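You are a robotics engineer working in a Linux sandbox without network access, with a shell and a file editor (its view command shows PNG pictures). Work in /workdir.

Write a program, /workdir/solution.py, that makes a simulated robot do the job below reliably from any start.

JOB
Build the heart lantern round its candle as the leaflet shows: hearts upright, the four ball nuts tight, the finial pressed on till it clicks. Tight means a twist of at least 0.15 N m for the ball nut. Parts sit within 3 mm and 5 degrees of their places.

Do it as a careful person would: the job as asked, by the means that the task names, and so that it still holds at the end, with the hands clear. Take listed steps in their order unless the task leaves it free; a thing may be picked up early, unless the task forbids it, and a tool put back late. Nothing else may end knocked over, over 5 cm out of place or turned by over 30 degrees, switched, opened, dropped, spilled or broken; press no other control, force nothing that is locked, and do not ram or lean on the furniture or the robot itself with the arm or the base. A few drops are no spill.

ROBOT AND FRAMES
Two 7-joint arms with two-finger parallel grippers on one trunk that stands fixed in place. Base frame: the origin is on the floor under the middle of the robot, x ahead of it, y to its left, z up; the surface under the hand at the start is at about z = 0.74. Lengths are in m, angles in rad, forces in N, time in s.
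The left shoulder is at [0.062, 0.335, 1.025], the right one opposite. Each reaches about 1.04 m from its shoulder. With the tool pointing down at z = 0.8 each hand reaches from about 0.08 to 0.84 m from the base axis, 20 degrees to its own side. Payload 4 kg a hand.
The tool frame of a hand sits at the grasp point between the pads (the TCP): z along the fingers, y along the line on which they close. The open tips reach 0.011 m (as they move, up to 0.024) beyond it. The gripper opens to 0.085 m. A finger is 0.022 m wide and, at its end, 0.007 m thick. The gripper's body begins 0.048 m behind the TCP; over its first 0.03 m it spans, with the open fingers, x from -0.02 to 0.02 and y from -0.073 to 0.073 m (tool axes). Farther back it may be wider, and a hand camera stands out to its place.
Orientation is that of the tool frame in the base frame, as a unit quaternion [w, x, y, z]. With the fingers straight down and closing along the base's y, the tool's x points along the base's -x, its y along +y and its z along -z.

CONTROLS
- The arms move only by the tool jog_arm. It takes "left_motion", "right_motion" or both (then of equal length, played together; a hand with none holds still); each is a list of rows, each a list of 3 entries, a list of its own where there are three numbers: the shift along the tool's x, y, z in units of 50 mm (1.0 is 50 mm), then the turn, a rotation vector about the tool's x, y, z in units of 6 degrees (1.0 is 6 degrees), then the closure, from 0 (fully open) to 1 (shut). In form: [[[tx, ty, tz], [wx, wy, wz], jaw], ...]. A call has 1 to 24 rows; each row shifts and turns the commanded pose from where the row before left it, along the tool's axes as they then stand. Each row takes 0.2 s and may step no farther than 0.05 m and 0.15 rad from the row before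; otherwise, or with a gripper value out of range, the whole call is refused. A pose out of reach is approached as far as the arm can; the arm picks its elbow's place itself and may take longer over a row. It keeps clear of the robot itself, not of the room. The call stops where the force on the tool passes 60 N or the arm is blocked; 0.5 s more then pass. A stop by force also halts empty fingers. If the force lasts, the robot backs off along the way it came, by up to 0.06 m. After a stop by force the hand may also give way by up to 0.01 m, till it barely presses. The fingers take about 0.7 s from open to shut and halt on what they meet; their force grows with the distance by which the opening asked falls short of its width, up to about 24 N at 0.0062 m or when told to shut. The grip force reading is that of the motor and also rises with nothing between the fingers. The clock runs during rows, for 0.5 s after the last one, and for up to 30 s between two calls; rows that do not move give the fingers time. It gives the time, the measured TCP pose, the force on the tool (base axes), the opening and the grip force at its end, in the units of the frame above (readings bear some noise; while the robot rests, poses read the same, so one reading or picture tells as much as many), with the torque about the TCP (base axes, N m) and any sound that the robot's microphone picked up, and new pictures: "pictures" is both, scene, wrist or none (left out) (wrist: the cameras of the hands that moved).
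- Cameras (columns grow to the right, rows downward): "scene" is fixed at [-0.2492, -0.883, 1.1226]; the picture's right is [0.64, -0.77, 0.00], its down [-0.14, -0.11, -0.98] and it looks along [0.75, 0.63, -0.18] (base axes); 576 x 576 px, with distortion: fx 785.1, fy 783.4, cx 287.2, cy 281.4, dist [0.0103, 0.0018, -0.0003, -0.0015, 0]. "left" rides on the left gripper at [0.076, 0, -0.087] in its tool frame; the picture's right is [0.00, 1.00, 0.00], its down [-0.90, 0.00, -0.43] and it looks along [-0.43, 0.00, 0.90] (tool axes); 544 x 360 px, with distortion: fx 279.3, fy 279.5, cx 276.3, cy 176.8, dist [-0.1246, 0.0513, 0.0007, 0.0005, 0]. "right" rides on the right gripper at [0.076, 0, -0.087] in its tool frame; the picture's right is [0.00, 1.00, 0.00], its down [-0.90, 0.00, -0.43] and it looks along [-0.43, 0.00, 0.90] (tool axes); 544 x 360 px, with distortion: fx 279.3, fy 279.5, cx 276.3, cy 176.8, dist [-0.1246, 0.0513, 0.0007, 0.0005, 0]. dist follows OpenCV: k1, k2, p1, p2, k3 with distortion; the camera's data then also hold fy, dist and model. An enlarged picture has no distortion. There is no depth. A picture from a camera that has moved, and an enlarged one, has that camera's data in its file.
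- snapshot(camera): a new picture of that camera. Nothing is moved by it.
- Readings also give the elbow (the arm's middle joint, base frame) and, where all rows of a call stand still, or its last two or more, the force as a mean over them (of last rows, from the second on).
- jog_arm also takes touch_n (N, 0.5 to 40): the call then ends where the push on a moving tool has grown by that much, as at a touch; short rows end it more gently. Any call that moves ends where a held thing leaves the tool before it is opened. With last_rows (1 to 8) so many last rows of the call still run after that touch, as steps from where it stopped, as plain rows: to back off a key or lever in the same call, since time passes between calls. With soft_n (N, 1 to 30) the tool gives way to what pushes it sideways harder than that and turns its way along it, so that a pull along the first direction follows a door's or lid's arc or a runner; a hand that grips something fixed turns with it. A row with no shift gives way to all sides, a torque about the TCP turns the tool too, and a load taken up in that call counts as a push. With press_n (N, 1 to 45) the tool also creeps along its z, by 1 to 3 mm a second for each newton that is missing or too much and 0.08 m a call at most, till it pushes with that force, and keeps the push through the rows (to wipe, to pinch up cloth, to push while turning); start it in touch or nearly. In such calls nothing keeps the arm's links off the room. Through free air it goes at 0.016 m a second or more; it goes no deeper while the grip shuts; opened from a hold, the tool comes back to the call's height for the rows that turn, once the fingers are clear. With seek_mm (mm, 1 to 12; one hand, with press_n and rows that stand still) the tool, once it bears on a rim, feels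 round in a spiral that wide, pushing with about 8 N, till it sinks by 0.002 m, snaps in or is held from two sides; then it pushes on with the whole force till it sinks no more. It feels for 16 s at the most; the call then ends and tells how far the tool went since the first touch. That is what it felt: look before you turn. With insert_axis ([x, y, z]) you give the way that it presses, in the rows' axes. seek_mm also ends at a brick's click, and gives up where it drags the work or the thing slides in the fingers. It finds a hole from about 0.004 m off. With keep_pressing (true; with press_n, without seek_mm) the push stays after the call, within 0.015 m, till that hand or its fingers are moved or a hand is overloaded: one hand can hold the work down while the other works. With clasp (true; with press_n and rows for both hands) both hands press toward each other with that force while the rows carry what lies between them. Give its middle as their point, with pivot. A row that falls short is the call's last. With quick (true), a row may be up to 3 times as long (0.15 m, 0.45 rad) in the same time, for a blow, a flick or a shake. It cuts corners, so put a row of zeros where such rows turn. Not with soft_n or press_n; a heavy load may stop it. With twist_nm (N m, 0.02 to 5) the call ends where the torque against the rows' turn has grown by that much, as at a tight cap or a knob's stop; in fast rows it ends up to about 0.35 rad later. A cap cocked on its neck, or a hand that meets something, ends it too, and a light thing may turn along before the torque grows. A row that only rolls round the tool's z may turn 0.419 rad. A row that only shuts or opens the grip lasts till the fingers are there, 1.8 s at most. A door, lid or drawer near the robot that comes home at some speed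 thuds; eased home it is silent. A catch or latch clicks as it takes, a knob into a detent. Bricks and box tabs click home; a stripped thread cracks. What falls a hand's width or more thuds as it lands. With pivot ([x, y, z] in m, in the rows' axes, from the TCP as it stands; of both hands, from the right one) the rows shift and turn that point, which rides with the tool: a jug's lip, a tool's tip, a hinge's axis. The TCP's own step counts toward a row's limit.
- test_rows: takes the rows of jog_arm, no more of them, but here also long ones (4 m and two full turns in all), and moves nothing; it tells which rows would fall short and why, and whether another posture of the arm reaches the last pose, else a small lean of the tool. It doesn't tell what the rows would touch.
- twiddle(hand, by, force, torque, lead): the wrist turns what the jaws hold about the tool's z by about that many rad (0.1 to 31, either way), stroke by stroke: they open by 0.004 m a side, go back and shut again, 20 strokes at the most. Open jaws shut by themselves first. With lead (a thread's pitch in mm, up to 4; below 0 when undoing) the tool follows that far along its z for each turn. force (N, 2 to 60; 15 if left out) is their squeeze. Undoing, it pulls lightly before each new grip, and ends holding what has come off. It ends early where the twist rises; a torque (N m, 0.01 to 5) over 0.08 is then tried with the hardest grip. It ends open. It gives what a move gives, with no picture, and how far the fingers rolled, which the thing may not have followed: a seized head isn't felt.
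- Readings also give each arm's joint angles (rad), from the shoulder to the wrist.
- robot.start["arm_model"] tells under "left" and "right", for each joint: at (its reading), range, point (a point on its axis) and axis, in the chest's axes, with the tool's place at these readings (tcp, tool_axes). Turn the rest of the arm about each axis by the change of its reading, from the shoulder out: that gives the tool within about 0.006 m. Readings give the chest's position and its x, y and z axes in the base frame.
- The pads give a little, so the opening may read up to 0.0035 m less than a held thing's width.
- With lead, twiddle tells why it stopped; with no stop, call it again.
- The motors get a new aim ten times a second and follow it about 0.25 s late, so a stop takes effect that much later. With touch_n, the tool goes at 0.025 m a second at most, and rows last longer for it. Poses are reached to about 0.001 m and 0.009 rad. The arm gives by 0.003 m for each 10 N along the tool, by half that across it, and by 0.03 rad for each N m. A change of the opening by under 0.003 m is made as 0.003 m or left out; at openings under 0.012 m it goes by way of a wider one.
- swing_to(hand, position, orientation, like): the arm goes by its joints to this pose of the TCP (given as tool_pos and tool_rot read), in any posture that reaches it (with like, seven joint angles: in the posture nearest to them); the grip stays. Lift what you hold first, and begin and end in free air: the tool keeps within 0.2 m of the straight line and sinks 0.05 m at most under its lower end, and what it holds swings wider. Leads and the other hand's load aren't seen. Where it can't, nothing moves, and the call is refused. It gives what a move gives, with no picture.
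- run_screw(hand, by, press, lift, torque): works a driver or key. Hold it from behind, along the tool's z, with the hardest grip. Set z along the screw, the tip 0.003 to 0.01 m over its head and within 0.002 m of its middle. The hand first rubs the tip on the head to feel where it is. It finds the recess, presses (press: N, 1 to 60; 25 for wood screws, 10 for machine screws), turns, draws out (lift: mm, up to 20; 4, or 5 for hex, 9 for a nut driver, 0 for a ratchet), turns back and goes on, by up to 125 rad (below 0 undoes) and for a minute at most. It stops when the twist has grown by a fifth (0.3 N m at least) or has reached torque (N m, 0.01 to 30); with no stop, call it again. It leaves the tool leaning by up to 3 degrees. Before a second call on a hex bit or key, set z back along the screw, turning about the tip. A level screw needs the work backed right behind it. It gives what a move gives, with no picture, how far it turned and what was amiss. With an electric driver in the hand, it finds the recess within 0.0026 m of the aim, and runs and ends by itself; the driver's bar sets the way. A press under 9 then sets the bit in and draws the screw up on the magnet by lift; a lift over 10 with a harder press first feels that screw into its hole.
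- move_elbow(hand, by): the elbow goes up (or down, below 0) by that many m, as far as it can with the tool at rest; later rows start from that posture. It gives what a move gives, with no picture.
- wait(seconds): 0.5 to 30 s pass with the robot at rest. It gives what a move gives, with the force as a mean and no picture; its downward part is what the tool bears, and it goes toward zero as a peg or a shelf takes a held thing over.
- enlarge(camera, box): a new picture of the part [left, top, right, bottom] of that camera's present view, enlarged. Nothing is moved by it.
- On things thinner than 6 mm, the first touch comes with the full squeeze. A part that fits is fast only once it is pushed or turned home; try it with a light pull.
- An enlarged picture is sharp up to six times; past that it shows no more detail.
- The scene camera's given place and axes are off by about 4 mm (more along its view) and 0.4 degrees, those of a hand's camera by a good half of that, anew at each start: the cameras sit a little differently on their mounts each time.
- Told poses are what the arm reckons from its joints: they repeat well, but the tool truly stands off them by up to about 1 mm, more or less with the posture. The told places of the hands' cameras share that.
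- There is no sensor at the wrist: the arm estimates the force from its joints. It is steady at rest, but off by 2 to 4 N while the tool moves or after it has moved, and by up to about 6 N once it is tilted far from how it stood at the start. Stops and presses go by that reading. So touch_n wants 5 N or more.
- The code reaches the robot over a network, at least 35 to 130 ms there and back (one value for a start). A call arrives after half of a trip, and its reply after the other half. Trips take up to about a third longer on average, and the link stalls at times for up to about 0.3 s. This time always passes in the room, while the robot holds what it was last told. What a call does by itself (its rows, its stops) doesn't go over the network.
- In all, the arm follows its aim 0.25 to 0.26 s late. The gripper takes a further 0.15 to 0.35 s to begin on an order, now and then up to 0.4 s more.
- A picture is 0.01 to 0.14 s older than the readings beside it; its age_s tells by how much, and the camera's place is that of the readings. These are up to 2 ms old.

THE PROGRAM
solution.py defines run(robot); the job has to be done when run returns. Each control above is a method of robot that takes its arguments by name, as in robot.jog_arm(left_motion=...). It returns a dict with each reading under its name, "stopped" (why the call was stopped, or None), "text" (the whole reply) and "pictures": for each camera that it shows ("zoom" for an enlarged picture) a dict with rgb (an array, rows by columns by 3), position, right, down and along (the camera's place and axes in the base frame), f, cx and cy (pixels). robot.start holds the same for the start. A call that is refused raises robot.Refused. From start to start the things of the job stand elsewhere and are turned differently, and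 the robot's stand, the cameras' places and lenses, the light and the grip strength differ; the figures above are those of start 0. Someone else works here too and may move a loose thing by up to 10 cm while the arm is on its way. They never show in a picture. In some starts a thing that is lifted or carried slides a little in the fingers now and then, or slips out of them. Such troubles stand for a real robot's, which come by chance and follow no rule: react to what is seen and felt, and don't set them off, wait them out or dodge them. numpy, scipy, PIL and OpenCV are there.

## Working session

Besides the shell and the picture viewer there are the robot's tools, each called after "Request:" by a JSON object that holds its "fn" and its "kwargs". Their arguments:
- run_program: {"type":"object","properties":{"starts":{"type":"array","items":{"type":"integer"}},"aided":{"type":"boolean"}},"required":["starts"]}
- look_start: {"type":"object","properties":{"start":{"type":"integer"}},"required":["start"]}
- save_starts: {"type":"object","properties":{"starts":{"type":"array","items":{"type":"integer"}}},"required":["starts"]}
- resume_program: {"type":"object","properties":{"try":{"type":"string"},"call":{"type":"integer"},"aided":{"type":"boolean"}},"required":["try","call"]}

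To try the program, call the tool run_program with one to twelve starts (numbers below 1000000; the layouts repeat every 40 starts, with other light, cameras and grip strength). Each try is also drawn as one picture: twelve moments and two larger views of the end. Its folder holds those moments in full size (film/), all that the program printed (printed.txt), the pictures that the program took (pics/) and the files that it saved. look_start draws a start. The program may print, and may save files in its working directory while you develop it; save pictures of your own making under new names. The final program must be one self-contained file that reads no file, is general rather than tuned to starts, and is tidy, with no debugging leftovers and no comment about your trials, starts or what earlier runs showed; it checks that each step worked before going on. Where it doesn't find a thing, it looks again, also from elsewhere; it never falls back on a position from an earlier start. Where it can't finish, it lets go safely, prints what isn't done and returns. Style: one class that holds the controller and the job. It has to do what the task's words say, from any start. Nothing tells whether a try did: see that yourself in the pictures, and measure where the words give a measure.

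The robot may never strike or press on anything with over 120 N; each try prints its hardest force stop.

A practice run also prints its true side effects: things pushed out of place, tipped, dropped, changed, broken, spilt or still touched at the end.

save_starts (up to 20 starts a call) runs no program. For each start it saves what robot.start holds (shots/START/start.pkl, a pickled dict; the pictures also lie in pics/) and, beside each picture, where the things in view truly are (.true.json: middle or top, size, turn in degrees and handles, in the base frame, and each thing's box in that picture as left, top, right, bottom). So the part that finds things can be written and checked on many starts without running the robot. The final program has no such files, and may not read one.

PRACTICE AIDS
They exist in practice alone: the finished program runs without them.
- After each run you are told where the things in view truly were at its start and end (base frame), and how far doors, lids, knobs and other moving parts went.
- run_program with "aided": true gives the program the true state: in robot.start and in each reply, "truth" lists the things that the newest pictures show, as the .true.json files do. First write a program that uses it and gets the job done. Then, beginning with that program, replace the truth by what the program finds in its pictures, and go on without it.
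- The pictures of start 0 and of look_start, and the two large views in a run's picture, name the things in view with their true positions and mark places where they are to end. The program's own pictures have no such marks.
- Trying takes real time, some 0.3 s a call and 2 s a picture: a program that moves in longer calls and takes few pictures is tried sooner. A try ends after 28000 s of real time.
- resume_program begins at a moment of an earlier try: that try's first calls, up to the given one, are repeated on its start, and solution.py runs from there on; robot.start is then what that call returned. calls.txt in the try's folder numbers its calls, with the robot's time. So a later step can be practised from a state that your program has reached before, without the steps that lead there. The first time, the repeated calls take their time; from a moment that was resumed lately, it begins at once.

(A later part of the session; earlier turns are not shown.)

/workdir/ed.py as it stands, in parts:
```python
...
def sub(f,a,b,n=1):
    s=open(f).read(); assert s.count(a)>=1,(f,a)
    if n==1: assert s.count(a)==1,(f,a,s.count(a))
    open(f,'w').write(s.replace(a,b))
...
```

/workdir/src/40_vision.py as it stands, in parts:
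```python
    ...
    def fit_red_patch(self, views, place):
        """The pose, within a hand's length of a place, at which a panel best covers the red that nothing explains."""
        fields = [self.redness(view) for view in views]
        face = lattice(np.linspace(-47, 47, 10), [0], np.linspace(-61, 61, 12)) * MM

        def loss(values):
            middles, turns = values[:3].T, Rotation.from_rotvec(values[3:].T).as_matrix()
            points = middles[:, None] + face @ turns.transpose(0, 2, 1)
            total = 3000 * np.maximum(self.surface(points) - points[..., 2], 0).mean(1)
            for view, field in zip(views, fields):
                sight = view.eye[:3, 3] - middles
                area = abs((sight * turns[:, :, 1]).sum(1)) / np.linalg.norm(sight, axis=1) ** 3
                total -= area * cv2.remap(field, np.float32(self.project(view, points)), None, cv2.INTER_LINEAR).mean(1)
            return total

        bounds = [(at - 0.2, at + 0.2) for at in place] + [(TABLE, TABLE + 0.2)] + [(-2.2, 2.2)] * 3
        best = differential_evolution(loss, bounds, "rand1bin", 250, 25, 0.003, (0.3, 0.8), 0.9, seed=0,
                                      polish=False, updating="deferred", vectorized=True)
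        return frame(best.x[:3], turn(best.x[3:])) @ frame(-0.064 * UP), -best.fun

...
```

```bash
cd /workdir && cat src/70_job.py
```

```text
    # ------------------------------------------------------------ making room

    def choose_site(self):
        """A place between the racks where both hands reach over the whole lantern."""
        racks = [(rack.pose, SOLIDS[rack.kind][0]) for rack in self.all("post rack", "panel rack")]

        def merit(site):
            rim = apply(site, filling(SOLIDS["base"][0]))
            room = min(distance(rim, *rack).min() for rack in racks)
            reach = min(self.slack(hand, downward(apply(site, [0.055, y, 0.29])))
                        for hand, y in (("left", -0.055), ("right", 0.055)))
            return 4 * min(room, 0.02) + min(reach, 0.02) - 0.05 * apart(site, self.one("base").pose)

        return max((frame([x, y, TABLE]) for x in max(self.front + 0.08, 0.49) + np.arange(8) * 0.01
                    for y in np.arange(-12, 13) * 0.01), key=merit)

    def drag_path(self):
        """Poses of the base from where it is to the site."""
        start = self.one("base").pose
        return [frame(start[:3, 3] + part * (self.site - start)[:3, 3], yaw=(1 - part) * yaw_of(start))
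                for part in np.linspace(0, 1, 12)]

    def crowding(self, points):
        """How far points lie inside the room that the base needs on its way and at the site."""
        solid = SOLIDS["base"][0]
        points = np.array(points) * [1, 1, 0] + (TABLE + 0.009) * UP
        way = np.min([distance(points, pose, solid) for pose in self.drag_path()], 0)
        return np.maximum(0.05 - way, 0.075 - distance(points, self.site, solid))

    def free_places(self, thing):
        """Level places within reach of the left hand, those with the most room round them first."""
        places = lattice(np.arange(self.front + 0.06, 0.72, 0.01), np.arange(0.1, 0.44, 0.01), [0])
        places[:, 2] = self.surface(places)
        level = np.all([self.surface(places + offset) == places[:, 2] for offset in disc(45, count=12)], 0)
        places = places[level & (self.crowding(places) < -0.02)]
        racks = self.all("post rack", "panel rack")
        room = np.min([distance(places + 0.01 * UP, other.pose, solid) for other in self.things
                       if not any(other is one for one in (thing, *racks)) for solid in SOLIDS[other.kind]], 0)
        merit = (np.minimum(room, 0.06) + 0.2 * np.minimum(room, 0.15) + places[:, 2]
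                 - 0.08 * np.linalg.norm(places[:, :2] - [0.54, 0.27], axis=1) - np.maximum(places[:, 0] - 0.65, 0))
        places = places[np.argsort(-merit)]
        while len(places):
            yield frame(places[0])
            places = places[np.linalg.norm(places - places[0], axis=1) > 0.055]

    def shift(self, thing, goals, holds=None):
        """Moves a thing to one of the goals, with the hand that suits it."""
        hand = max(HANDS, key=lambda hand: self.plan(hand, thing, goals, holds)[0] + 0.5 * (hand == "left")
                   - 99 * bool(self.held[hand]))
        self.set_down(hand, self.take(hand, thing, goals, holds))

    def put_aside(self, thing):
        stance = STANCES.get(thing.kind, frame())
        self.shift(thing, self.spreads(thing, stance, self.holds(thing)))

    def spreads(self, thing, stance, holds):
        """Poses in this stance, on free ground, at which the left hand has easy reach and room for one of the holds."""
        best = (np.inf, None)
        for _, place in zip(range(10), self.free_places(thing)):
            poses = [place @ frame(yaw=yaw) @ stance for yaw in ALL_ROUND]
            costs = np.array([self.effort("left", thing, pose, holds) for pose in poses])
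            if costs.min() < best[0] - 0.03:
                best = (costs.min(), [pose for pose, cost in zip(poses, costs) if cost < costs.min() + 0.05])
            if best[0] < 0.08:
                break
        if best[1] is None:
            raise Stuck(f"there is no room to put down the {thing.kind}")
        return best[1]

    def stage(self, thing, stance, holds):
        """Lays a thing so that the left hand can take it easily with one of the holds."""
        effort = self.effort("left", thing, thing.pose, holds)
        if effort > 0.15:
            poses = self.spreads(thing, stance, holds)
            if effort > self.effort("left", thing, poses[0], holds) + 0.15:
                self.shift(thing, poses)

    def turn_over(self, thing, stance, new_stance, holds):
        """Takes a thing with the hand leaning one way, and sets it down with the hand leaning the other way."""
        self.stage(thing, stance, holds)
        self.set_down("left", self.take("left", thing, self.spreads(thing, new_stance, holds), holds))

    # ------------------------------------------------------------ the steps

    def place_base(self):
        """Slides the base to the site, with one finger in its recess."""
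        base = self.one("base")
        self.site = self.choose_site()
        for thing in self.all("candle") + self.all("cup", "finial", "nut"):
            if self.crowding([thing.pose[:3, 3]])[0] > 0:
                self.put_aside(thing)
        hand = max(HANDS, key=lambda hand: self.plan(hand, base, [self.site])[0])
        self.use(hand)
        self.grasp(hand, base, [self.site])
        self.follow(hand, [pose @ inverse(base.grip) for pose in self.drag_path()])
        pose = self.aim[hand] @ base.grip
        base.pose = frame([*pose[:2, 3], TABLE], yaw=yaw_of(pose))
        self.release(hand)
        self.spot(hand, base)
        if apart(base.pose, self.site) > 0.01 or abs(yaw_of(base.pose)) > 6 * DEG:
            raise Trouble("the base didn't slide to its site")
        base.built = True

    def fit_part(self, hand, thing, seats, depth, force):
        base = self.one("base")
        if self.held[hand] is not thing:
            thing.seat = inverse(base.pose) @ self.take(hand, thing, [base.pose @ seat for seat in seats])
        self.insert(hand, thing.seat, depth, force)
        self.release(hand)

    def fit_cup(self):
        self.fit_part("left", self.one("cup"), [frame([0, 0, 0.005], yaw=yaw) for yaw in ALL_ROUND[::2]], 0.013, 10)

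    def fit_candle(self):
        self.fit_part("left", self.one("candle"), [frame([0, 0, 0.009], yaw=yaw) for yaw in ALL_ROUND[::2]], 0.025, 10)

    def fit_post(self, corner):
        post = next(post for post in self.all("post") if not post.built)
        seat = frame([*np.array(CORNERS[corner]) * MM, 0.006], yaw=QUARTERS[corner])
        self.fit_part("left", post, [seat], 0.012, 15)

    def find_grooves(self, hand, side, seat):
        """Where a panel has to go, from close pictures of the two posts, taken with the panel a little aside."""
        base = self.one("base")
        goal = base.pose @ seat
        aside = 0.035 * np.sign(goal[:3, 1] @ (self.shoulder[hand] - goal[:3, 3]))
        self.carry(hand, goal @ frame([0, aside, 0.182], yaw=2 * DEG))
        self.spot(hand, base)
        ends = []
        for corner, groove in ((side, [0.0065, 0, 0]), ((side + 1) % 4, [0, 0.0065, 0])):
            post = self.seated("post", corner)
            self.spot(hand, post, 0.005)
            ends.append(apply(post.pose, groove))
        way, yaw = ends[1] - ends[0], yaw_of(goal)
        return frame([*np.mean(ends, 0)[:2], goal[2, 3]], yaw=yaw + wrap(np.arctan2(way[1], way[0]) - yaw, np.pi))

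    def enter_grooves(self, hand, goal):
        """Brings the panel's foot between the studs and a little way into the grooves; gives the aim that
        takes it home, or None if it caught on a post."""
        panel = self.held[hand]
        self.move(hand, raised(goal, 0.182) @ inverse(panel.grip), step=0.01, rest=1)
        home = self.steer(hand, goal, self.line_up(hand, goal, 0.182), (0.16, 0.15, 0.143, 0.139, 0.136),
                          (0.001, 0.0005))
        short = self.feel(hand, raised(home, 0.122), 6)
        grip, share = self.sight(hand)
        if short < 0.0025 and abs((grip - panel.grip)[0, 3]) < 0.006 and share > 0.55:
            return home
        self.move(hand, raised(home, 0.182), step=0.008)
        return None

    def fit_panel(self, colour, side):
        hand, base = "right", self.one("base")
        panel = next(panel for panel in self.all(colour + " panel") if not panel.built)
        seat = frame(yaw=QUARTERS[side]) @ frame([0, -0.055, 0.018])
        seats = [seat, seat @ frame(yaw=np.pi)] if colour == "red" else [seat]
        if self.held[hand] is not panel:
            panel.seat = inverse(base.pose) @ self.take(hand, panel, [base.pose @ seat for seat in seats])
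        for _ in range(4):
            home = self.enter_grooves(hand, self.find_grooves(hand, side, panel.seat))
            if home is None:
                continue
            self.feel(hand, raised(home, -0.009), 10)
            if self.tool(hand)[2, 3] < home[2, 3] + 0.007:
                self.build_in(panel, panel.seat)
                self.release(hand)
                return
            self.move(hand, raised(home, 0.182), step=0.008)
        raise Stuck(f"a {colour} panel didn't go into its grooves")

    def fit_roof(self):
        """The roof hides the lantern from the hand that holds it, so an empty hand looks first."""
        base, hand = self.one("base"), "left" if self.held["right"] else "right"
        self.use(hand)
        self.travel(hand, downward(apply(base.pose, [0.02, np.copysign(0.08, self.shoulder[hand][1]), 0.2]), np.pi))
        self.spot(hand, base)
        self.use("right")
        self.fit_part("right", self.one("roof"), [frame([0, 0, 0.148])], 0.015, 10)
```

```bash
cd /workdir && cat src/80_top.py src/90_run.py
```

```text
    # ------------------------------------------------------------ the nuts

    def round_views(self, nut):
        """Three tool poses round a nut from which the left hand sees it; none if there is no room for them."""
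        place = nut.pose[:3, 3] + 0.07 * UP
        way = place - self.shoulder["left"]
        poses = [downward(place, np.arctan2(way[1], way[0]) + np.pi + swing) for swing in (-2.1, 0, 2.1)]
        if all(self.reaches("left", pose) for pose in poses) and self.clearance(poses, self.body(0.04), [nut]) > 0.02:
            return poses
        return []

    def find_hole(self, views, middle):
        """The direction in which a nut's hole faces, or None if none of the pictures shows it."""
        ways, sums, counts = ball(1000, 1500), 0, 0
        rings = np.array([[(disc(radius, 9, count=8)) @ align(UP, way).T for radius in (1.6, 5.2)] for way in ways])
        for view in views:
            sight = view.eye[:3, 3] - middle
            facing = ways @ sight > 0.3 * np.linalg.norm(sight)
            pixels = self.project(view, middle + rings)
            red = map_coordinates(self.layers(view, "any")[0], pixels.T[::-1], order=1, mode="nearest").T
            sums += facing * (1 - red[:, 0].mean(1) / np.maximum(np.quantile(red[:, 1], 0.2, axis=1), 1))
            counts += facing
        darkness = sums / np.maximum(counts, 1) + 0.03 * counts
        return ways[darkness.argmax()] if darkness.max() > 0.42 else None

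    def examine(self, nut):
        """Looks at a nut from three sides and notes how it lies."""
        if not self.round_views(nut):
            self.put_aside(nut)
        self.use("left")
        self.jaw["left"], views = 1 - 0.04 / OPENING, []
        for pose in self.round_views(nut):
            self.travel("left", pose)
            if not views:
                self.spot("left", nut, 0.028)
            views.append(self.look_at("left", apply(nut.pose, ball(16, 30))))
        pose, share = self.fit(views, OUTLINES["nut"], frame(nut.pose[:3, 3]), (3, 3, 3, 0, 0, 0), reach=0.005,
                               covers=self.obstacles([nut]))
        if share < 0.65:
            nut.lost = True
            raise Trouble("a nut isn't where it was")
        hole = self.find_hole(views, pose[:3, 3])
        lie = STANCES["nut"] if hole is None else frame(yaw=np.arctan2(hole[1], hole[0])) @ tipped(np.arccos(-hole[2]))
        nut.pose = frame([*pose[:2, 3], self.surface(pose[:3, 3])]) @ lie

    def stand_up(self, nut):
        """Brings a nut to stand on its flat. It falls onto it from under 35 degrees, and else rolls hole up."""
        for _ in range(10):
            self.examine(nut)
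            tilt = tilt_of(nut.pose)
            if tilt < DEG:
                return
            step = min(tilt, 102 * DEG) if tilt < 133 * DEG else tilt - 112 * DEG
            hold = (frame(rotation=turn([0, tilt, 0])) @ downward([0, 0, 0], np.pi, -0.56 * step)
                    @ frame([0.0009 * step, 0, 0.0037 - tip_reach(0.024)]))
            self.turn_over(nut, tipped(tilt), raised(tipped(tilt - step), 0.002), [hold])
        raise Stuck("a nut couldn't be stood on its flat")

    def twist(self, hand, by, torque):
        """Turns the nut between the fingers; gives how far, and whether the twist rose to the torque."""
        reply = self.call("twiddle", hand=hand, by=by, force=15, torque=torque, lead=1.0)
        self.aim[hand], self.jaw[hand] = self.tool(hand), 1 - self.width(hand) / OPENING
        return reply.get("fingers rolled", 0), "rose to the torque" in (reply["stopped"] or "")

    def find_stud(self, hand, seat):
        """Where the nut's middle has to go, from a close picture of its stud."""
        pose = raised(self.one("base").pose @ seat, -0.009)
        view = self.look_at(hand, apply(pose, OUTLINES["stud"][0][0][0]))
        pose, share = self.fit([view], OUTLINES["stud"], pose, (2, 2, 0, 0, 0, 0), reach=0.003)
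        if share < 0.45:
            raise Trouble("a stud isn't where it should be")
        return apply(pose, 0.009 * UP)

    def set_on_stud(self, hand, seat):
        """Sets the held nut on the end of its stud; gives the nut's pose once it is run down."""
        base, nut = self.one("base"), self.held[hand]
        goal = min((base.pose @ seat @ frame(yaw=yaw) for yaw in ALL_ROUND),
                   key=lambda goal: abs(self.posture(hand, goal @ inverse(nut.grip))[6] + 1.2))
        for _ in range(4):
            self.carry(hand, raised(goal, 0.033))
            self.spot(hand, self.landmark())
            goal[:3, 3] = self.find_stud(hand, seat)
            stud = inverse(base.pose) @ goal
            home = self.steer(hand, goal, self.line_up(hand, goal, 0.033), (0.018, 0.013, 0.01), 0.0005)
            self.feel(hand, raised(home, -0.003), 5)
            self.spot(hand, self.landmark())
            pose = self.inspect(hand)
            if apart(pose, base.pose @ stud) < 0.0018 and 0.002 < (pose - goal)[2, 3] < 0.009:
                return frame([*pose[:2, 3], goal[2, 3]])
            self.move(hand, raised(home, 0.02), step=0.005)
        raise Trouble("a nut couldn't be set on its stud")

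    def run_down(self, hand, nut, goal):
        """Turns a nut till it bears on the roof; the hand is set on it afresh between the spells of turning."""
        turned = 0
        for by in (6, 13, 13, 8, 4, 4, 4, 4):
            rolled, rose = self.twist(hand, by, 0.06)
            turned, self.held[hand] = turned + rolled, None
            if rose and turned > 25:
                return self.release(hand, 0.04)
            rest = max(0.0058 - turned * MM / (2 * np.pi), 0)
            if self.width(hand) < 0.02:
                self.release(hand, 0.04)
                nut.pose = raised(goal, rest)
                self.spot(hand, nut, 0.004)
            hold = pinch(0.009, 0.024, yaw_of(self.tool(hand)) + np.pi, 0)
            self.move(hand, raised(goal @ hold, rest / 2), step=0.006)
        self.release(hand, 0.04)
        raise Stuck("a nut didn't run down its stud")

    def fit_nut(self, corner):
        base, hand = self.one("base"), "left"
        nut = min((nut for nut in self.all("nut") if not nut.built), key=lambda nut: apart(nut.pose, base.pose))
        self.stand_up(nut)
        seat = frame([*np.array(CORNERS[corner]) * MM, 0.165])
        self.take(hand, nut, [base.pose @ seat @ frame(yaw=yaw) for yaw in ALL_ROUND],
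                  [pinch(0.009, 0.024, yaw, 0) for yaw in ALL_ROUND])
        self.run_down(hand, nut, self.set_on_stud(hand, seat))
        self.build_in(nut, seat)

    def tighten(self, corner):
        """Tightens a nut while the other hand holds the lantern by the opposite one."""
        nut, opposite = self.seated("nut", corner), self.seated("nut", corner - 2)
        hand = "left" if nut.pose[1, 3] > opposite.pose[1, 3] else "right"
        helper, outward = OTHER[hand], np.pi / 2 if hand == "left" else -np.pi / 2
        self.use(helper)
        self.grasp(helper, opposite, [opposite.pose], [pinch(0.009, 0.024, outward + swing, 25 * DEG)
                                                       for swing in (0, -0.3, 0.3)])
        self.grasp(hand, nut, [nut.pose], [pinch(0.009, 0.024, yaw, 0) for yaw in ALL_ROUND])
        tight = any(self.twist(hand, 1.5, torque)[1] for torque in (0.22, 0.22, 0.19, 0.17))
        self.release(hand)
        self.release(helper)
        if not tight:
            raise Trouble("a nut didn't come tight")

    # ------------------------------------------------------------ the finial

    def meeting(self, thing, holds):
        """A pose for a thing, low over the table, at which both hands have reach and room for their holds."""
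        across = holds[1][:3, 2] - holds[0][:3, 2]
        level, options = align(across, [0, 1, 0]), []
        for y, z, roll, pitch in product(span(0.24, 0.06), (0.84, 0.88, 0.93, 1.0, 1.06), (-0.17, 0, 0.17), ALL_ROUND):
            pose = frame(rotation=turn([roll, 0, 0]) @ turn([0, pitch, 0]) @ level)
            pose[:3, 3] = [max(self.front + 0.13, 0.52), y, z] - apply(pose, holds[1][:3, 3])
            tools = [pose @ hold for hold in holds]
            if max(tool[2, 2] for tool in tools) < 0.1 and all(map(self.reaches, HANDS, tools)):
                options.append((2 * z + 0.2 * abs(roll) + sum(tool[2, 2] for tool in tools) / 4
                                + sum(map(self.strain, HANDS, tools)), pose))
        for _, pose in sorted(options, key=lambda option: option[0]):
            if (self.clearance([pose], skin(thing.kind), [thing]) > 0.02
                    and not any(self.cramp(thing, pose, hold) for hold in holds)):
                return pose
        raise Stuck(f"there is no room to hand over the {thing.kind}")

    def hand_over(self, finial):
        """The left hand takes the finial by its lobes and offers its faces to the right hand."""
        giver = frame(rotation=STANCES["finial"][:3, :3].T) @ pinch(0.007, 0.035, -np.pi / 2, 0)
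        taker = downward([0, 0, 0.006], np.pi)
        place = self.meeting(finial, (giver, taker))
        self.stage(finial, STANCES["finial"], [giver])
        self.take("left", finial, [place], [giver])
        self.carry("left", place)
        pose = self.inspect("left") @ frame([0, 0.001, 0]) @ taker
        self.jaw["right"] = 1 - 0.028 / OPENING
        self.travel("right", pose @ frame(-0.04 * UP))
        if self.feel("right", pose) > 0.003 or abs(self.set_jaw("right", 0) - 0.013) > 0.003:
            self.release("right", 0.028)
            raise Trouble("the finial couldn't be handed over")
        grip = inverse(self.tool("right")) @ self.tool("left") @ finial.grip
        self.release("left")
        finial.grip, self.held["right"] = frame(grip[:3, 3] * [1, 0, 1], taker[:3, :3].T), finial

    def fit_finial(self):
        """Sets the finial in the roof, its heart along the red panels, and presses till it clicks."""
        base, finial, hand = self.one("base"), self.one("finial"), "right"
        if self.held[hand] is not finial:
            self.hand_over(finial)
        self.use(hand)
        seat = min((frame([0, 0, 0.211], yaw=yaw) for yaw in QUARTERS[1::2]),
                   key=lambda seat: self.strain(hand, base.pose @ seat @ inverse(finial.grip)))
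        self.insert(hand, seat, 0.01, 6)
        clicked = any(self.follow(hand, [self.aim[hand]], rest=9, press_n=force).get("heard")
                      for force in (18, 26, 32, 38, 45, 45))
        self.move(hand, raised(self.aim[hand], 0.002))
        self.release(hand, 0.03)
        if not clicked:
            raise Trouble("the finial didn't click")

    # ------------------------------------------------------------ the whole job

    def steps(self):
        """The leaflet's steps in their order: name, method and arguments."""
        return [("finding the parts", self.survey), ("the base", self.place_base), ("the cup", self.fit_cup),
                ("the candle", self.fit_candle),
                *((f"post {k + 1}", self.fit_post, k) for k in range(4)),
                *((f"red panel {k + 1}", self.fit_panel, "red", 2 * k + 1) for k in range(2)),
                *((f"pink panel {k + 1}", self.fit_panel, "pink", 2 * k) for k in range(2)),
                ("the roof", self.fit_roof),
                *((f"nut {k + 1}", self.fit_nut, k) for k in range(4)),
                *((f"tightening nut {k + 1}", self.tighten, k) for k in range(4)),
                ("the finial", self.fit_finial)]

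    def regroup(self):
        """After trouble: lets go of what is built in, puts small things back and finds what was lost."""
        for hand, thing in self.held.items():
            if thing and (thing.built or thing.kind == "base"):
                self.release(hand)
            elif thing and thing.kind in ("cup", "candle", "nut") or thing and (hand, thing.kind) == ("left", "finial"):
                self.set_down(hand, thing.pose)
        for thing in self.things:
            if thing.lost:
                self.recover(thing)

    def attempt(self, step, arguments):
        """Does a step, afresh after each trouble; gives the last trouble if it can't be done."""
        for count in range(6):
            try:
                if count:
                    self.regroup()
                return step(*arguments)
            except Stuck as error:
                return error
            except (Trouble, self.robot.Refused) as error:
                trouble = error
        return trouble

    def withdraw(self):
        """Puts down what the hands still hold and takes them clear."""
        for hand, thing in self.held.items():
            if thing and not thing.built:
                self.set_down(hand, thing.pose)
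            elif thing:
                self.release(hand)
        for hand in HANDS:
            self.park(hand)

    def build(self):
        steps = self.steps()
        while steps:
            _, step, *arguments = steps[0]
            if trouble := self.attempt(step, arguments):
                print(f"Stopped because {trouble}. Not done: {', '.join(name for name, *_ in steps)}.")
                break
            steps.pop(0)
        else:
            print("The lantern is built.")
        self.attempt(self.withdraw, ())


def run(robot):
    LanternBuilder(robot).build()
```

```bash
cd /workdir && cat dev.py mock.py t27.py build.py ed.py x_c.py; ls
```

```text
import pickle, time, os, sys, traceback
np.set_printoptions(suppress=True, linewidth=200)
def brief(T): return f"({T[0,3]*1e3:.1f},{T[1,3]*1e3:.1f},{T[2,3]*1e3:.1f}) y{np.degrees(yaw_of(T)):.1f} t{np.degrees(min(tilt_of(T),np.pi-tilt_of(T))):.1f}"
class Dev(LanternBuilder):
    ncall=0; nfit=0; npic=0; verbose=True; draw=True; maxtr=8; maxt=2500
    def __init__(s,robot,resume=None):
        s.t0=time.time(); Dev.me=s
        if resume:
            s.__dict__.update(pickle.load(open('/workdir/runs/%s/ckpt_%s.pkl'%tuple(resume.split('/')),'rb'))); s.robot=robot
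            robot.start['pictures']=s.pics0; s.t0=time.time(); s.npic=0; s.__dict__.setdefault('bias',{h:np.zeros(3) for h in HANDS})
            s.wall=s.fixtures[1][0][1,3]; s.__dict__.setdefault('seen',dict(s.aim)); s.ntr=0
            for t in s.things:
                if not hasattr(t,'on'): t.on=s.one('base') if t.built else None
                if not hasattr(t,'lost'): t.lost=False; t.built|=t.kind=='base' and hasattr(s,'site')
        else:
            LanternBuilder.__init__(s,robot); s.pics0=robot.start['pictures']
            s.tag='%d'%(abs(hash(tuple(robot.start['right_tool_pos'])))%1000)
    def save(s,name,quiet=False):
        d={k:v for k,v in s.__dict__.items() if k!='robot'}
        pickle.dump(d,open(f'ckpt_{name}.pkl','wb')); line=f'== CKPT {name} call {s.ncall} t {s.reading["t"]} real {time.time()-s.t0:.0f}'
        s.log(line,not quiet)
    def log(s,line,loud=True):
        open('log.txt','a').write(line+'\n')
        if loud: print(line)
    def call(s,control,**a):
        try: r=LanternBuilder.call(s,control,**a)
        except s.robot.Refused as e: s.log(f'  REFUSED {control} {str(e)[:200]}'); raise
        s.ncall+=1
        if control in('snapshot','enlarge'): s.npic+=1; return r
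        h=a.get('hand') or ('left' if 'left_motion' in a else 'right')
        ex={k:v for k,v in r.items() if k not in('text','pictures','t','stopped','truth') and not k.startswith(('left_','right_','chest','stopped')) and 'joints allow' not in k and not k.startswith(('hardest press','stops so far'))}
        opt={k:(round(v,3) if isinstance(v,float) else v) for k,v in a.items() if not k.endswith('motion') and k not in('hand','insert_axis','pivot')}
        ex={k:v for k,v in ex.items() if not(control=='move_elbow' and 'out of reach' in k)}
        loud=s.verbose is True or ex or (r['stopped'] and 'as much as was asked' not in r['stopped']) or (s.verbose and 'touch_n' in a and s.held[h])
        if control=='twiddle' and not s.verbose: loud=False
        s.log(' '.join(map(str,[f"  #{s.ncall} t{r['t']:.0f} {h[0]} {'' if control=='jog_arm' else control}",brief(s.tool(h)),'F',r[h+'_contact_force'],'Mz',r[h+'_wrist_torque'][2],'w%.1f'%(r[h+'_grip_width']*1e3),'q%.1f,%.1f'%tuple(r[h+'_joint angles'][2::4]),opt or '',(r['stopped'] or '').replace('stopped in row','STOP').replace('the force on the tool changed by as much as was asked','touch').split('; the commanded')[0].replace(' (left hand)','').replace(' (right hand)','')[:200],ex or ''])),loud)
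        return r
    def view_of(s,hand,picture):
        v=LanternBuilder.view_of(s,hand,picture); v.n=s.ncall; v.npic=s.npic; return v
    def fit(s,views,outlines,pose,play,pivot=None,reach=0.004,covers=(),**k):
        out=LanternBuilder.fit(s,views,outlines,pose,play,pivot,reach,covers,**k); s.nfit+=1
        bare=[{k:x for k,x in vars(v).items() if k not in('rgb','layers')} for v in views]
        with open('fits.pkl','ab') as f: pickle.dump(dict(n=s.nfit,views=bare,outlines=outlines,pose=pose,play=play,pivot=pivot,reach=reach,covers=covers,out=out),f)
        who=sys._getframe(1).f_code.co_name.replace('<genexpr>','sight')
        d=inverse(frame(pose[:3,3]))@out[0]
        s.log(f'  fit{s.nfit} {who} #{s.ncall} {brief(out[0])} d {np.round(d[:3,3]*1e3,1)} q{out[1]:.2f}',s.verbose or out[1]<0.5)
        if s.draw:
            ims=[]
            for v in views[-2:]:
                im=cv2.resize(v.rgb[:,:,::-1].astype(np.uint8),None,fx=1.5,fy=1.5,interpolation=cv2.INTER_CUBIC)
                rows=s.edges(v,outlines,out[0],0.001,covers)
                for P,r in zip(s.project(v,apply(out[0],rows[:,:3])),rows):
                    ok=r[8]>5 and abs((P-r[5:7])@r[3:5])*r[7]<max(.0005,.8*r[7])
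                    cv2.circle(im,tuple(np.int32(((P+.5)*1.5-.5)*16)),12,(0,255,0) if ok else (255,0,255),-1,cv2.LINE_AA,4)
                ims.append(im[:536])
            cv2.imwrite(f'fit{s.nfit:03d}_{who}.jpg',np.hstack(ims),[1,88])
        return out
    def recover(s,thing):
        a=thing.pose; n=s.ncall; LanternBuilder.recover(s,thing); s.log(f'  RECOVERED {thing.kind} #{n}-{s.ncall} {brief(a)} -> {brief(thing.pose)}')
    def locate(s,views,kind,*a):
        out=LanternBuilder.locate(s,views,kind,*a); s.log(f'  locate {kind} {out[0]:.2f} {brief(out[1])}',s.verbose and len(views)>1); return out
    def regroup(s):
        s.ntr=getattr(s,'ntr',0)+1
        if s.ntr>s.maxtr or s.reading['t']>s.maxt: raise Stuck('dev cap')
        s.call('snapshot',camera='scene'); s.npic+=0; s.save(f'trouble{s.ntr}',quiet=True); LanternBuilder.regroup(s)
    goal=None
    def enter_grooves(s,hand,goal):
        s.goal=goal; s.log(f'  GROOVES {brief(goal)} vs base {np.round((inverse(s.one("base").pose@s.held[hand].seat)@goal)[:2,3]*1e3,2)} {np.degrees(yaw_of(inverse(s.one("base").pose@s.held[hand].seat)@goal)):.2f}',False)
        try: out=LanternBuilder.enter_grooves(s,hand,goal)
        finally: s.goal=None
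        if out is None: s.log(f'  CAUGHT #{s.ncall}'); s.scene(goal[:3,3]+.1*UP,.12)
        return out
    def look(s,hand):
        v=LanternBuilder.look(s,hand)
        if s.goal is not None:
            d=inverse(s.goal)@v.tool@s.held[hand].grip; s.log(f'  MISS {np.round(d[:3,3]*1e3,2)} rot {np.round(np.degrees(turn_of(d)),2)}',False)
        return v
    def sight(s,hand):
        g=s.held[hand].grip; out=LanternBuilder.sight(s,hand); d=gap(g,out[0])
        s.log(f'  SIGHT #{s.ncall} {s.held[hand].kind} {np.round((out[0]-g)[:3,3]*1e3,1)} {np.degrees(d[1]):.1f}deg q{out[1]:.2f}',d[0]>.005)
        return out
    def examine(s,nut):
        LanternBuilder.examine(s,nut); s.log(f'  EXAMINE #{s.ncall} {brief(nut.pose)} tilt {np.degrees(tilt_of(nut.pose)):.0f}',tilt_of(nut.pose)>.1)
    def scene(s,point,half):
        v=LanternBuilder.view_of(s,'left',s.pics0['scene']); u=s.project(v,np.array(point),v.told); r=half*v.focus[0]/apply(inverse(v.told),point)[2]
        return s.call('enlarge',camera='scene',box=[int(np.clip(x,0,576)) for x in(u[0]-r,u[1]-r,u[0]+r,u[1]+r)])
    def truth(s,name,r=None): return [t for t in (r or s.reading).get('truth',[]) if t['name'].endswith(name)]
def _init(e,*a):
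    Exception.__init__(e,*a); s=Dev.me; s.log(f'  TROUBLE #{s.ncall} {a[0]} | '+'>'.join([f.name for f in traceback.extract_stack()][:-1][-5:]))
Trouble.__init__=_init
def stretch(s,first,last):
    names=[x[0] for x in s.steps()]
    for name,step,*a in s.steps()[names.index(first):names.index(last)+1]:
        if s.attempt(step,a):
            print('GAVE UP in',name); s.call('snapshot',camera='scene'); s.look('left'); s.look('right'); s.save('trouble'); return False
        s.save(name.replace(' ','_'),quiet=True)
    return True
import pickle,sys,traceback
from lantern import *
import ck
def brief(T): return f"({T[0,3]*1e3:.0f},{T[1,3]*1e3:.0f},{T[2,3]*1e3:.0f}) y{np.degrees(yaw_of(T)):.0f} t{np.degrees(min(tilt_of(T),np.pi-tilt_of(T))):.0f}"
class Mock(LanternBuilder):
    loud=False; want=0
    def __init__(s,name):
        s.__dict__.update(ck.load(name).__dict__); s.robot=SimpleNamespace(Refused=KeyError); s.bias={h:np.zeros(3) for h in HANDS}; s.seen=dict(s.aim); s.P=dict(s.aim); s.rows=0
        for h in HANDS: s.sync(h)
    def sync(s,h):
        P=s.P[h]; s.reading[h+'_tool_pos']=P[:3,3].copy(); x,y,z,w=Rotation.from_matrix(P[:3,:3]).as_quat(); s.reading[h+'_tool_rot']=[w,x,y,z]
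        s.reading[h+'_joint angles']=s.posture(h,P); s.reading[h+'_elbow']=s.shoulder[h]+.4*UP
    def call(s,control,**a):
        r={'stopped':None,'heard':'snap' if 'press_n' in a else None}
        if control=='twiddle': r.update({'stopped':'rose to the torque','fingers rolled':a['by']})
        for h in HANDS:
            for t,w,j in a.get(h+'_motion',[]):
                s.P[h]=s.P[h]@frame(np.array(t)*.05,turn(np.array(w)*6*DEG)); s.rows+=1
                q=s.posture(h,s.P[h])
                if s.slack(h,s.P[h])<-.006 or abs(q[5])>2.08 or abs(q[3])>2.5 or abs(q[6])>2.95: print('   !!reach',h,brief(s.P[h]),q.round(2),round(s.slack(h,s.P[h]),3),[f.name for f in traceback.extract_stack()][-6:-2])
                s.reading[h+'_grip_width']=(1-j)*OPENING if j<1 else (girth(s.held[h].kind,inverse(s.held[h].grip)) if s.held[h] else s.want)
            s.sync(h)
            if s.loud and h+'_motion' in a: print('  ',h[0],brief(s.P[h]),s.posture(h,s.P[h]).round(1))
        return r
    def feel(s,hand,goal,force=8):
        t=s.held[hand]; who=sys._getframe(1).f_code.co_name
        if who=='fit_nut': goal=raised(goal,.008)
        if who=='insert': goal=raised(goal,.006)
        if who=='hand_over': s.want=.013
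        s.move(hand,goal); return 0
    def plan(s,hand,thing,goals,holds=None):
        out=LanternBuilder.plan(s,hand,thing,goals,holds)
        if out[1] is not None: s.want=girth(thing.kind,out[1])-.001
        return out
    def spot(s,*a): pass
    def meeting(s,t,h):
        p=LanternBuilder.meeting(s,t,h); print("   meet",*[brief(p@x) for x in h]); return p
    def turn_over(s,t,a,b,h):
        p=t.pose; s.picks=[]; LanternBuilder.turn_over(s,t,a,b,h); print('   turn',t.kind,round(np.degrees(tilt_of(a))),brief(p),'|',' > '.join(s.picks))
    def set_jaw(s,h,w):
        getattr(s,'picks',[]).append(f'{brief(s.aim[h])} s{s.strain(h,s.aim[h]):.2f}'); return LanternBuilder.set_jaw(s,h,w)
    def look(s,hand): return SimpleNamespace(tool=s.P[hand])
    def sight(s,hand): s.seen[hand]=s.P[hand]; return s.held[hand].grip,1
    def find_stud(s,hand,seat): return (s.one('base').pose@seat)[:3,3]
    def examine(s,nut):
        if not s.round_views(nut): s.put_aside(nut); print('   aside')
        s.use('left')
        for p in s.round_views(nut): s.travel('left',p)
        if not hasattr(nut,'ex'):
            nut.ex=1
            if s.tilts: t=s.tilts.pop(); nut.pose=frame([*nut.pose[:2,3],s.surface(nut.pose[:3,3])],yaw=np.random.rand()*6)@tipped(t*DEG)
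if __name__=='__main__':
    for name in sys.argv[1:]:
        s=Mock(name); s.tilts=[120,130,160]; print(name)
        for nm,step,*a in s.steps()[13:]:
            try: step(*a)
            except Trouble as e: print('  ',nm,e); break
        else: s.withdraw(); print('  ok',s.rows)
import t3,ck,os,json,re,time,glob,sys
from lantern import *
from mock import brief
def case(r,k=0):
    P=t3.pics(r); L=open(f'runs/{r}/log.txt').read()
    m=list(re.finditer(r'TROUBLE #(\d+) (.*)',L)); i=[j for j,x in enumerate(m) if 'slipped' in x.group(2)][k]
    s=ck.load(f'{r}/trouble{i+1}') if os.path.exists(f'runs/{r}/ckpt_trouble{i+1}.pkl') else ck.load(f'{r}/trouble')
    n=int(m[i].group(1)); k=[j for j,p in enumerate(P) if 'scene' in p and int(p.split('/')[-1].split('_')[0])>n][0]
    t=[t for t in s.things if t.lost][0]; hand='right' if t.pose[1,3]<0 else 'left'; V=[]
    for f in P[k+1:k+4]:
        p=json.load(open(f[:-4]+'.json')); p['rgb']=cv2.imread(f)[:,:,::-1]; V.append(s.view_of(hand,p))
    return s,t,V
def draw(s,V,kind,pose,ol=None):
    ims=[]
    for v in V:
        im=np.ascontiguousarray(v.rgb[:,:,::-1].astype(np.uint8))
        for cl,_,_ in ol or FALLEN[kind]:
            for p in s.contour(v,cl,pose,None,6)[1]: cv2.circle(im,tuple(np.int32(p)),1,(0,255,0),-1)
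        if kind in HEARTS:
            for p in s.project(v,apply(pose,HEARTS[kind])): cv2.circle(im,tuple(np.int32(p)),1,(255,0,0),-1)
        ims.append(im)
    return np.hstack(ims)
if __name__=='__main__':
    out=[]
    for r in '028_start15 031_start19 031_start44 032_start91'.split():
        s,t,V=case(r); t0=time.time(); pose,sc=s.fit_red_patch(V,t.pose[:2,3]); print(r,t.kind,brief(t.pose),'->',brief(pose@frame(.064*UP)),round(sc,2),round(time.time()-t0,1))
        pose,q=s.fit(V,FALLEN[t.kind],pose,(5,5,5,4,4,4),pose@frame(.064*UP),.008,s.obstacles()); print('  ',brief(pose@frame(.064*UP)),q)
        p2=s.face_up(V,t.kind,pose); out.append(draw(s,V,t.kind,pose if p2 is None else p2))
    cv2.imwrite('v/a.png',cv2.resize(np.vstack(out),None,fx=.8,fy=.8,interpolation=cv2.INTER_AREA))
import glob,sys
src=''.join(open(f).read() for f in sorted(glob.glob('/workdir/src/*.py')))
open('/workdir/lantern.py','w').write(src)
if len(sys.argv)>1:
    src+='\n\n'+open('/workdir/dev.py').read()+'\n\n'+open(sys.argv[1]).read()
open('/workdir/solution.py','w').write(src)
compile(src,'solution.py','exec')
import re
def sub(f,a,b,n=1):
    s=open(f).read(); assert s.count(a)>=1,(f,a)
    if n==1: assert s.count(a)==1,(f,a,s.count(a))
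    open(f,'w').write(s.replace(a,b))
def between(f,a,b,new):
    s=open(f).read(); i=s.index(a); j=s.index(b,i) if b else len(s); open(f,'w').write(s[:i]+new+s[j:])
H,K,M,V,F,G,J,T,R=['/workdir/src/%s.py'%n for n in '10_head 20_kit 30_motion 40_vision 50_find 60_handle 70_job 80_top 90_run'.split()]
def run(robot):
    s=Dev(robot); s.verbose=False
    if stretch(s,'finding the parts','the finial'): s.attempt(s.withdraw,()); print('DONE')
    s.save('end')
__pycache__
build.py
ck.py
ckpt
core0.py
dev.py
e1.py
e2.py
e3.py
ed.py
lantern.py
lantern_old.py
lib0.py
mock.py
mont.py
panelcases.pkl
pics
runs
shots
solution.py
src
src_old
start0
sv.py
t1.py
t10.py
t11.py
t12.py
t13.py
t14.py
t15.py
t16.py
t17.py
t18.py
t2.py
t20.py
t21.py
t22.py
t23.py
t24.py
t25.py
t26.py
t27.py
t3.py
t4.py
t4b.py
t5.py
t6.py
t7.py
t8.py
t9.py
v
vis0.py
x_a.py
x_b.py
x_c.py
x_d.py
x_survey.py
```

```bash
cd /workdir && python3 - <<'E'
from ed import *
sub(V,'''        best = differential_evolution(loss, bounds, "rand1bin", 250, 25, 0.003, (0.3, 0.8), 0.9, seed=0,
                                      polish=False, updating="deferred", vectorized=True)''','''        best = differential_evolution(loss, bounds, strategy="rand1bin", maxiter=250, popsize=25, tol=0.003,
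                                      mutation=(0.3, 0.8), recombination=0.9, seed=0, polish=False,
                                      updating="deferred", vectorized=True)''')
E
python3 build.py && time python3 t27.py
```

```text
028_start15 pink panel (512,-84,934) y-9 t0 -> (547,-70,821) y-10 t39 2.64 0.9
   (547,-70,819) y-9 t38 0.8687782805429864
   hearts [0.13 0.25 0.46 0.55]
031_start19 pink panel (528,-149,916) y-16 t0 -> (599,-134,743) y-32 t90 8.29 0.9
   (600,-134,742) y-32 t90 0.9637096774193549
   hearts [ 0.35 -0.45  0.81  1.  ]
031_start44 red panel (447,-67,936) y-89 t0 -> (428,-160,743) y-7 t89 6.26 0.9
   (428,-160,743) y-8 t88 0.8522167487684729
   hearts [ 0.26 -0.41  0.26 -0.41]
032_start91 pink panel (722,-302,901) y-83 t3 -> (784,-294,773) y98 t89 7.67 1.1
   (785,-293,771) y98 t90 0.9598393574297188
   hearts [ 0.98  0.8  -0.47  0.33]
real	0m5.173s
user	0m5.136s
sys	0m0.124s
```

View /workdir/v/a.png

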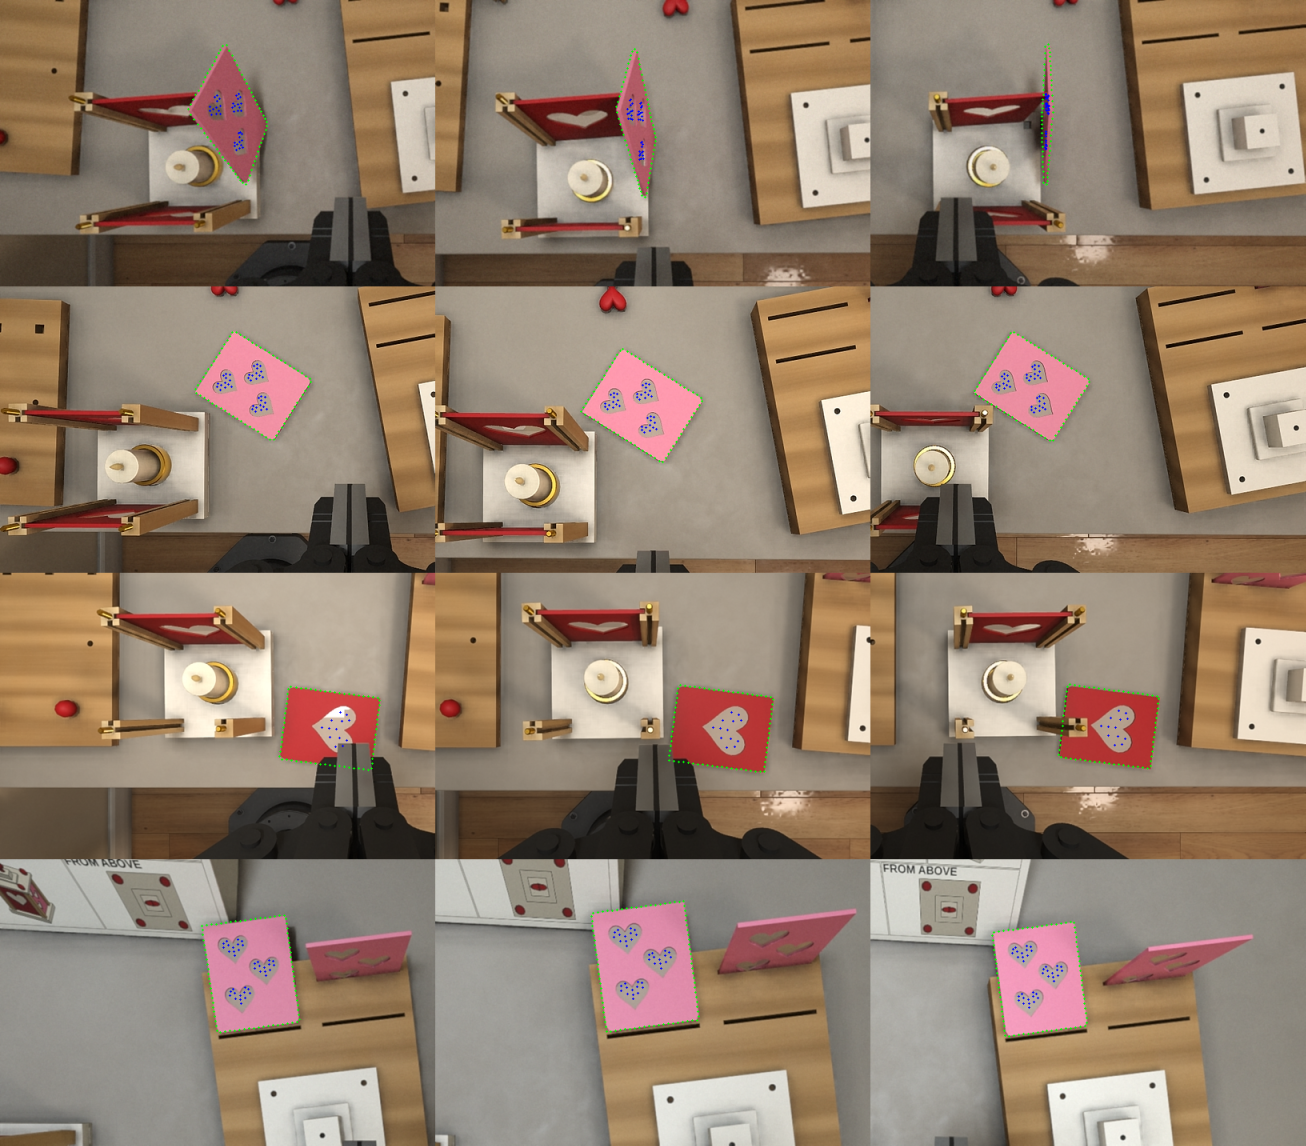

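```bash
cd /workdir
for f in runs/02[5-9]*/log.txt runs/03*/log.txt; do grep -H -E "TROUBLE.*slipped|RECOVERED" $f | cut -c6-150; done; cat ck.py; sed -n 1,40p t3.py
```

```text
027_start6/log.txt:  RECOVERED post #139-156 (558.8,106.0,869.9) y168.3 t0.0 -> (572.7,150.2,740.7) y156.3 t0.0
027_start6/log.txt:  TROUBLE #164 the post slipped from the fingers | carry>settle>travel>follow>check_hold
027_start6/log.txt:  RECOVERED post #165-181 (572.5,150.0,870.1) y156.8 t0.2 -> (573.2,149.6,741.2) y157.0 t0.0
028_start12/log.txt:  RECOVERED nut #56-71 (472.0,125.0,749.0) y0.0 t0.0 -> (406.8,136.9,749.8) y0.0 t0.0
028_start13/log.txt:  RECOVERED finial #66-81 (664.1,93.8,747.0) y104.4 t87.7 -> (627.8,101.8,747.2) y114.1 t87.7
028_start15/log.txt:  TROUBLE #224 the pink panel slipped from the fingers | carry>settle>travel>follow>check_hold
028_start18/log.txt:  TROUBLE #154 the post slipped from the fingers | carry>settle>travel>follow>check_hold
028_start18/log.txt:  RECOVERED post #155-170 (617.2,492.4,850.0) y95.3 t0.2 -> (617.4,492.1,742.7) y87.9 t0.0
028_start18/log.txt:  TROUBLE #239 the red panel slipped from the fingers | use>park>travel>follow>check_hold
028_start8/log.txt:  TROUBLE #168 the post slipped from the fingers | carry>settle>travel>follow>check_hold
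031_start19/log.txt:  RECOVERED nut #77-92 (588.6,1.7,749.0) y0.0 t0.0 -> (551.7,91.0,748.9) y0.0 t0.0
031_start19/log.txt:  TROUBLE #300 the pink panel slipped from the fingers | carry>settle>travel>follow>check_hold
031_start44/log.txt:  TROUBLE #235 the red panel slipped from the fingers | carry>settle>travel>follow>check_hold
031_start46/log.txt:  TROUBLE #70 the cup slipped from the fingers | carry>settle>travel>follow>check_hold
031_start46/log.txt:  RECOVERED cup #71-86 (490.6,9.8,870.0) y-90.3 t0.0 -> (492.3,9.3,745.4) y0.0 t0.0
032_start80/log.txt:  RECOVERED finial #172-187 (560.0,95.0,747.0) y-40.0 t87.7 -> (511.9,143.5,747.6) y-35.4 t87.7
032_start82/log.txt:  RECOVERED nut #314-329 (365.0,172.7,749.0) y0.0 t0.0 -> (388.3,103.0,749.1) y0.0 t0.0
032_start82/log.txt:  TROUBLE #577 the finial slipped from the fingers | carry>settle>travel>follow>check_hold
032_start82/log.txt:  RECOVERED finial #578-595 (604.0,-105.5,935.3) y-80.4 t89.3 -> (728.3,-109.7,747.4) y64.8 t87.7
032_start83/log.txt:  RECOVERED nut #76-91 (441.3,84.4,749.0) y0.0 t0.0 -> (499.9,23.9,749.8) y0.0 t0.0
032_start83/log.txt:  TROUBLE #177 the post slipped from the fingers | carry>settle>travel>follow>check_hold
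032_start84/log.txt:  RECOVERED post #207-215 (549.2,35.0,746.0) y-180.0 t0.0 -> (551.0,34.6,746.1) y179.5 t0.0
032_start85/log.txt:  RECOVERED nut #477-492 (426.0,337.0,749.0) y0.0 t0.0 -> (416.5,242.7,749.6) y0.0 t0.0
032_start85/log.txt:  RECOVERED nut #592-607 (659.0,280.0,766.3) y180.0 t85.0 -> (636.4,271.8,767.4) y0.0 t0.0
032_start86/log.txt:  RECOVERED nut #332-347 (493.0,397.7,764.0) y0.0 t0.0 -> (518.1,328.9,764.3) y0.0 t0.0
032_start87/log.txt:  RECOVERED nut #497-512 (659.0,360.0,766.3) y180.0 t85.0 -> (636.5,355.5,766.6) y0.0 t0.0
032_start89/log.txt:  RECOVERED base #96-111 (550.7,-117.2,740.0) y13.9 t0.0 -> (514.5,-168.6,740.3) y14.0 t0.0
032_start90/log.txt:  RECOVERED nut #77-92 (511.8,31.0,749.0) y0.0 t0.0 -> (573.0,42.6,749.5) y0.0 t0.0
032_start91/log.txt:  RECOVERED base #81-96 (570.7,-120.2,740.0) y13.2 t0.0 -> (646.0,-150.3,739.7) y14.6 t0.0
032_start91/log.txt:  TROUBLE #285 the pink panel slipped from the fingers | carry>settle>travel>follow>check_hold
032_start91/log.txt:  RECOVERED pink panel #286-301 (721.8,-302.0,900.6) y-83.1 t3.0 -> (785.6,-423.0,741.1) y-82.7 t0.0
import pickle
from lantern import *
np.set_printoptions(suppress=True,precision=3,linewidth=200)
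def load(name):
    s=LanternBuilder.__new__(LanternBuilder); s.__dict__.update(pickle.load(open('/workdir/runs/%s/ckpt_%s.pkl'%tuple(name.split('/')),'rb')))
    s.wall=s.fixtures[1][0][1,3]
    for t in s.things:
        t.__dict__.setdefault("lost",False)
        if not hasattr(t,'on'): t.on=s.one('base') if t.built else None
    return s
import json,sv
from lantern import *
import lantern
def jview(f):
    d=json.load(open(f[:-4]+'.json')); d['rgb']=cv2.imread(f)[:,:,::-1]
    s=LanternBuilder.__new__(LanternBuilder); s.mount={'left':np.eye(4)}; s.reading={'left_grip_width':0.085}
    return s.view_of('left',d)
def orth(v,c,z,half,res,yaw=0):
    g=np.arange(-half,half,res); X,Y=np.meshgrid(g,g)
    P=apply(frame([c[0],c[1],z],yaw=yaw),np.stack([-Y,-X,0*X],-1))
    u=LanternBuilder.project(v,P).astype(np.float32)
    return cv2.remap(v.rgb[:,:,::-1].astype(np.uint8),u[...,0],u[...,1],cv2.INTER_CUBIC)
def grid(im,step):
    im=im.copy(); n=im.shape[0]//2
    for k in range(-40,41):
        p=int(n+k*step); ov=im.copy(); cv2.line(ov,(p,0),(p,9999),(255,255,0),1); cv2.line(ov,(0,p),(9999,p),(255,255,0),1); im=cv2.addWeighted(ov,.6 if k==0 else .2,im,.4 if k==0 else .8,0)
    return im
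if __name__=='__main__':
    v=jview('runs/003_start0/pics/022_zoom.png')
    m=(v.rgb[...,0]>2.2*v.rgb[...,1]); ys,xs=np.nonzero(m)
    ray=v.eye[:3,:3]@np.r_[(np.array([xs.mean(),ys.mean()])-v.middle)/v.focus,1]; c=v.eye[:3,3]+ray*(0.7475-v.eye[2,3])/ray[2]; print(c,v.eye[:3,3])
    a=grid(orth(v,c,0.7475,0.035,0.0001,np.radians(-137)),50)
    V=sv.load(0)
    b=grid(orth(V[0],(0.59,-0.301),0.778,0.0875,0.00025,np.radians(4)),40)
    cv2.imwrite('v/a.png',np.hstack([a,b]))
    for k in (0,9,11,13):
        print(k,[ (t['name'],t['centre'],t['size'],t['yaw'],t['tilt']) for v in sv.load(k) for t in v.truth or [] if 'finial' in t['name']][:1])
def cview(run,k,ck,hand='left',width=0.05):
    """k-th picture taken (1-based)"""
    import pickle,glob
    d=pickle.load(open(ck if '/' in ck else f'runs/{run}/ckpt_{ck}.pkl','rb'))
    s=LanternBuilder.__new__(LanternBuilder); s.__dict__.update(d); s.reading[hand+'_grip_width']=width
    f=pics(run)[k-1]; p=json.load(open(f[:-4]+'.json')); p['rgb']=cv2.imread(f)[:,:,::-1]
    return s,s.view_of(hand,p)
def pics(run):
    import glob
    return sorted([f for f in glob.glob(f'runs/{run}/pics/*.png') if '/000_' not in f],key=lambda f:int(f.split('/')[-1].split('_')[0]))
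def fits(run,off=0):
    import pickle
    out={}; P=pics(run)
```

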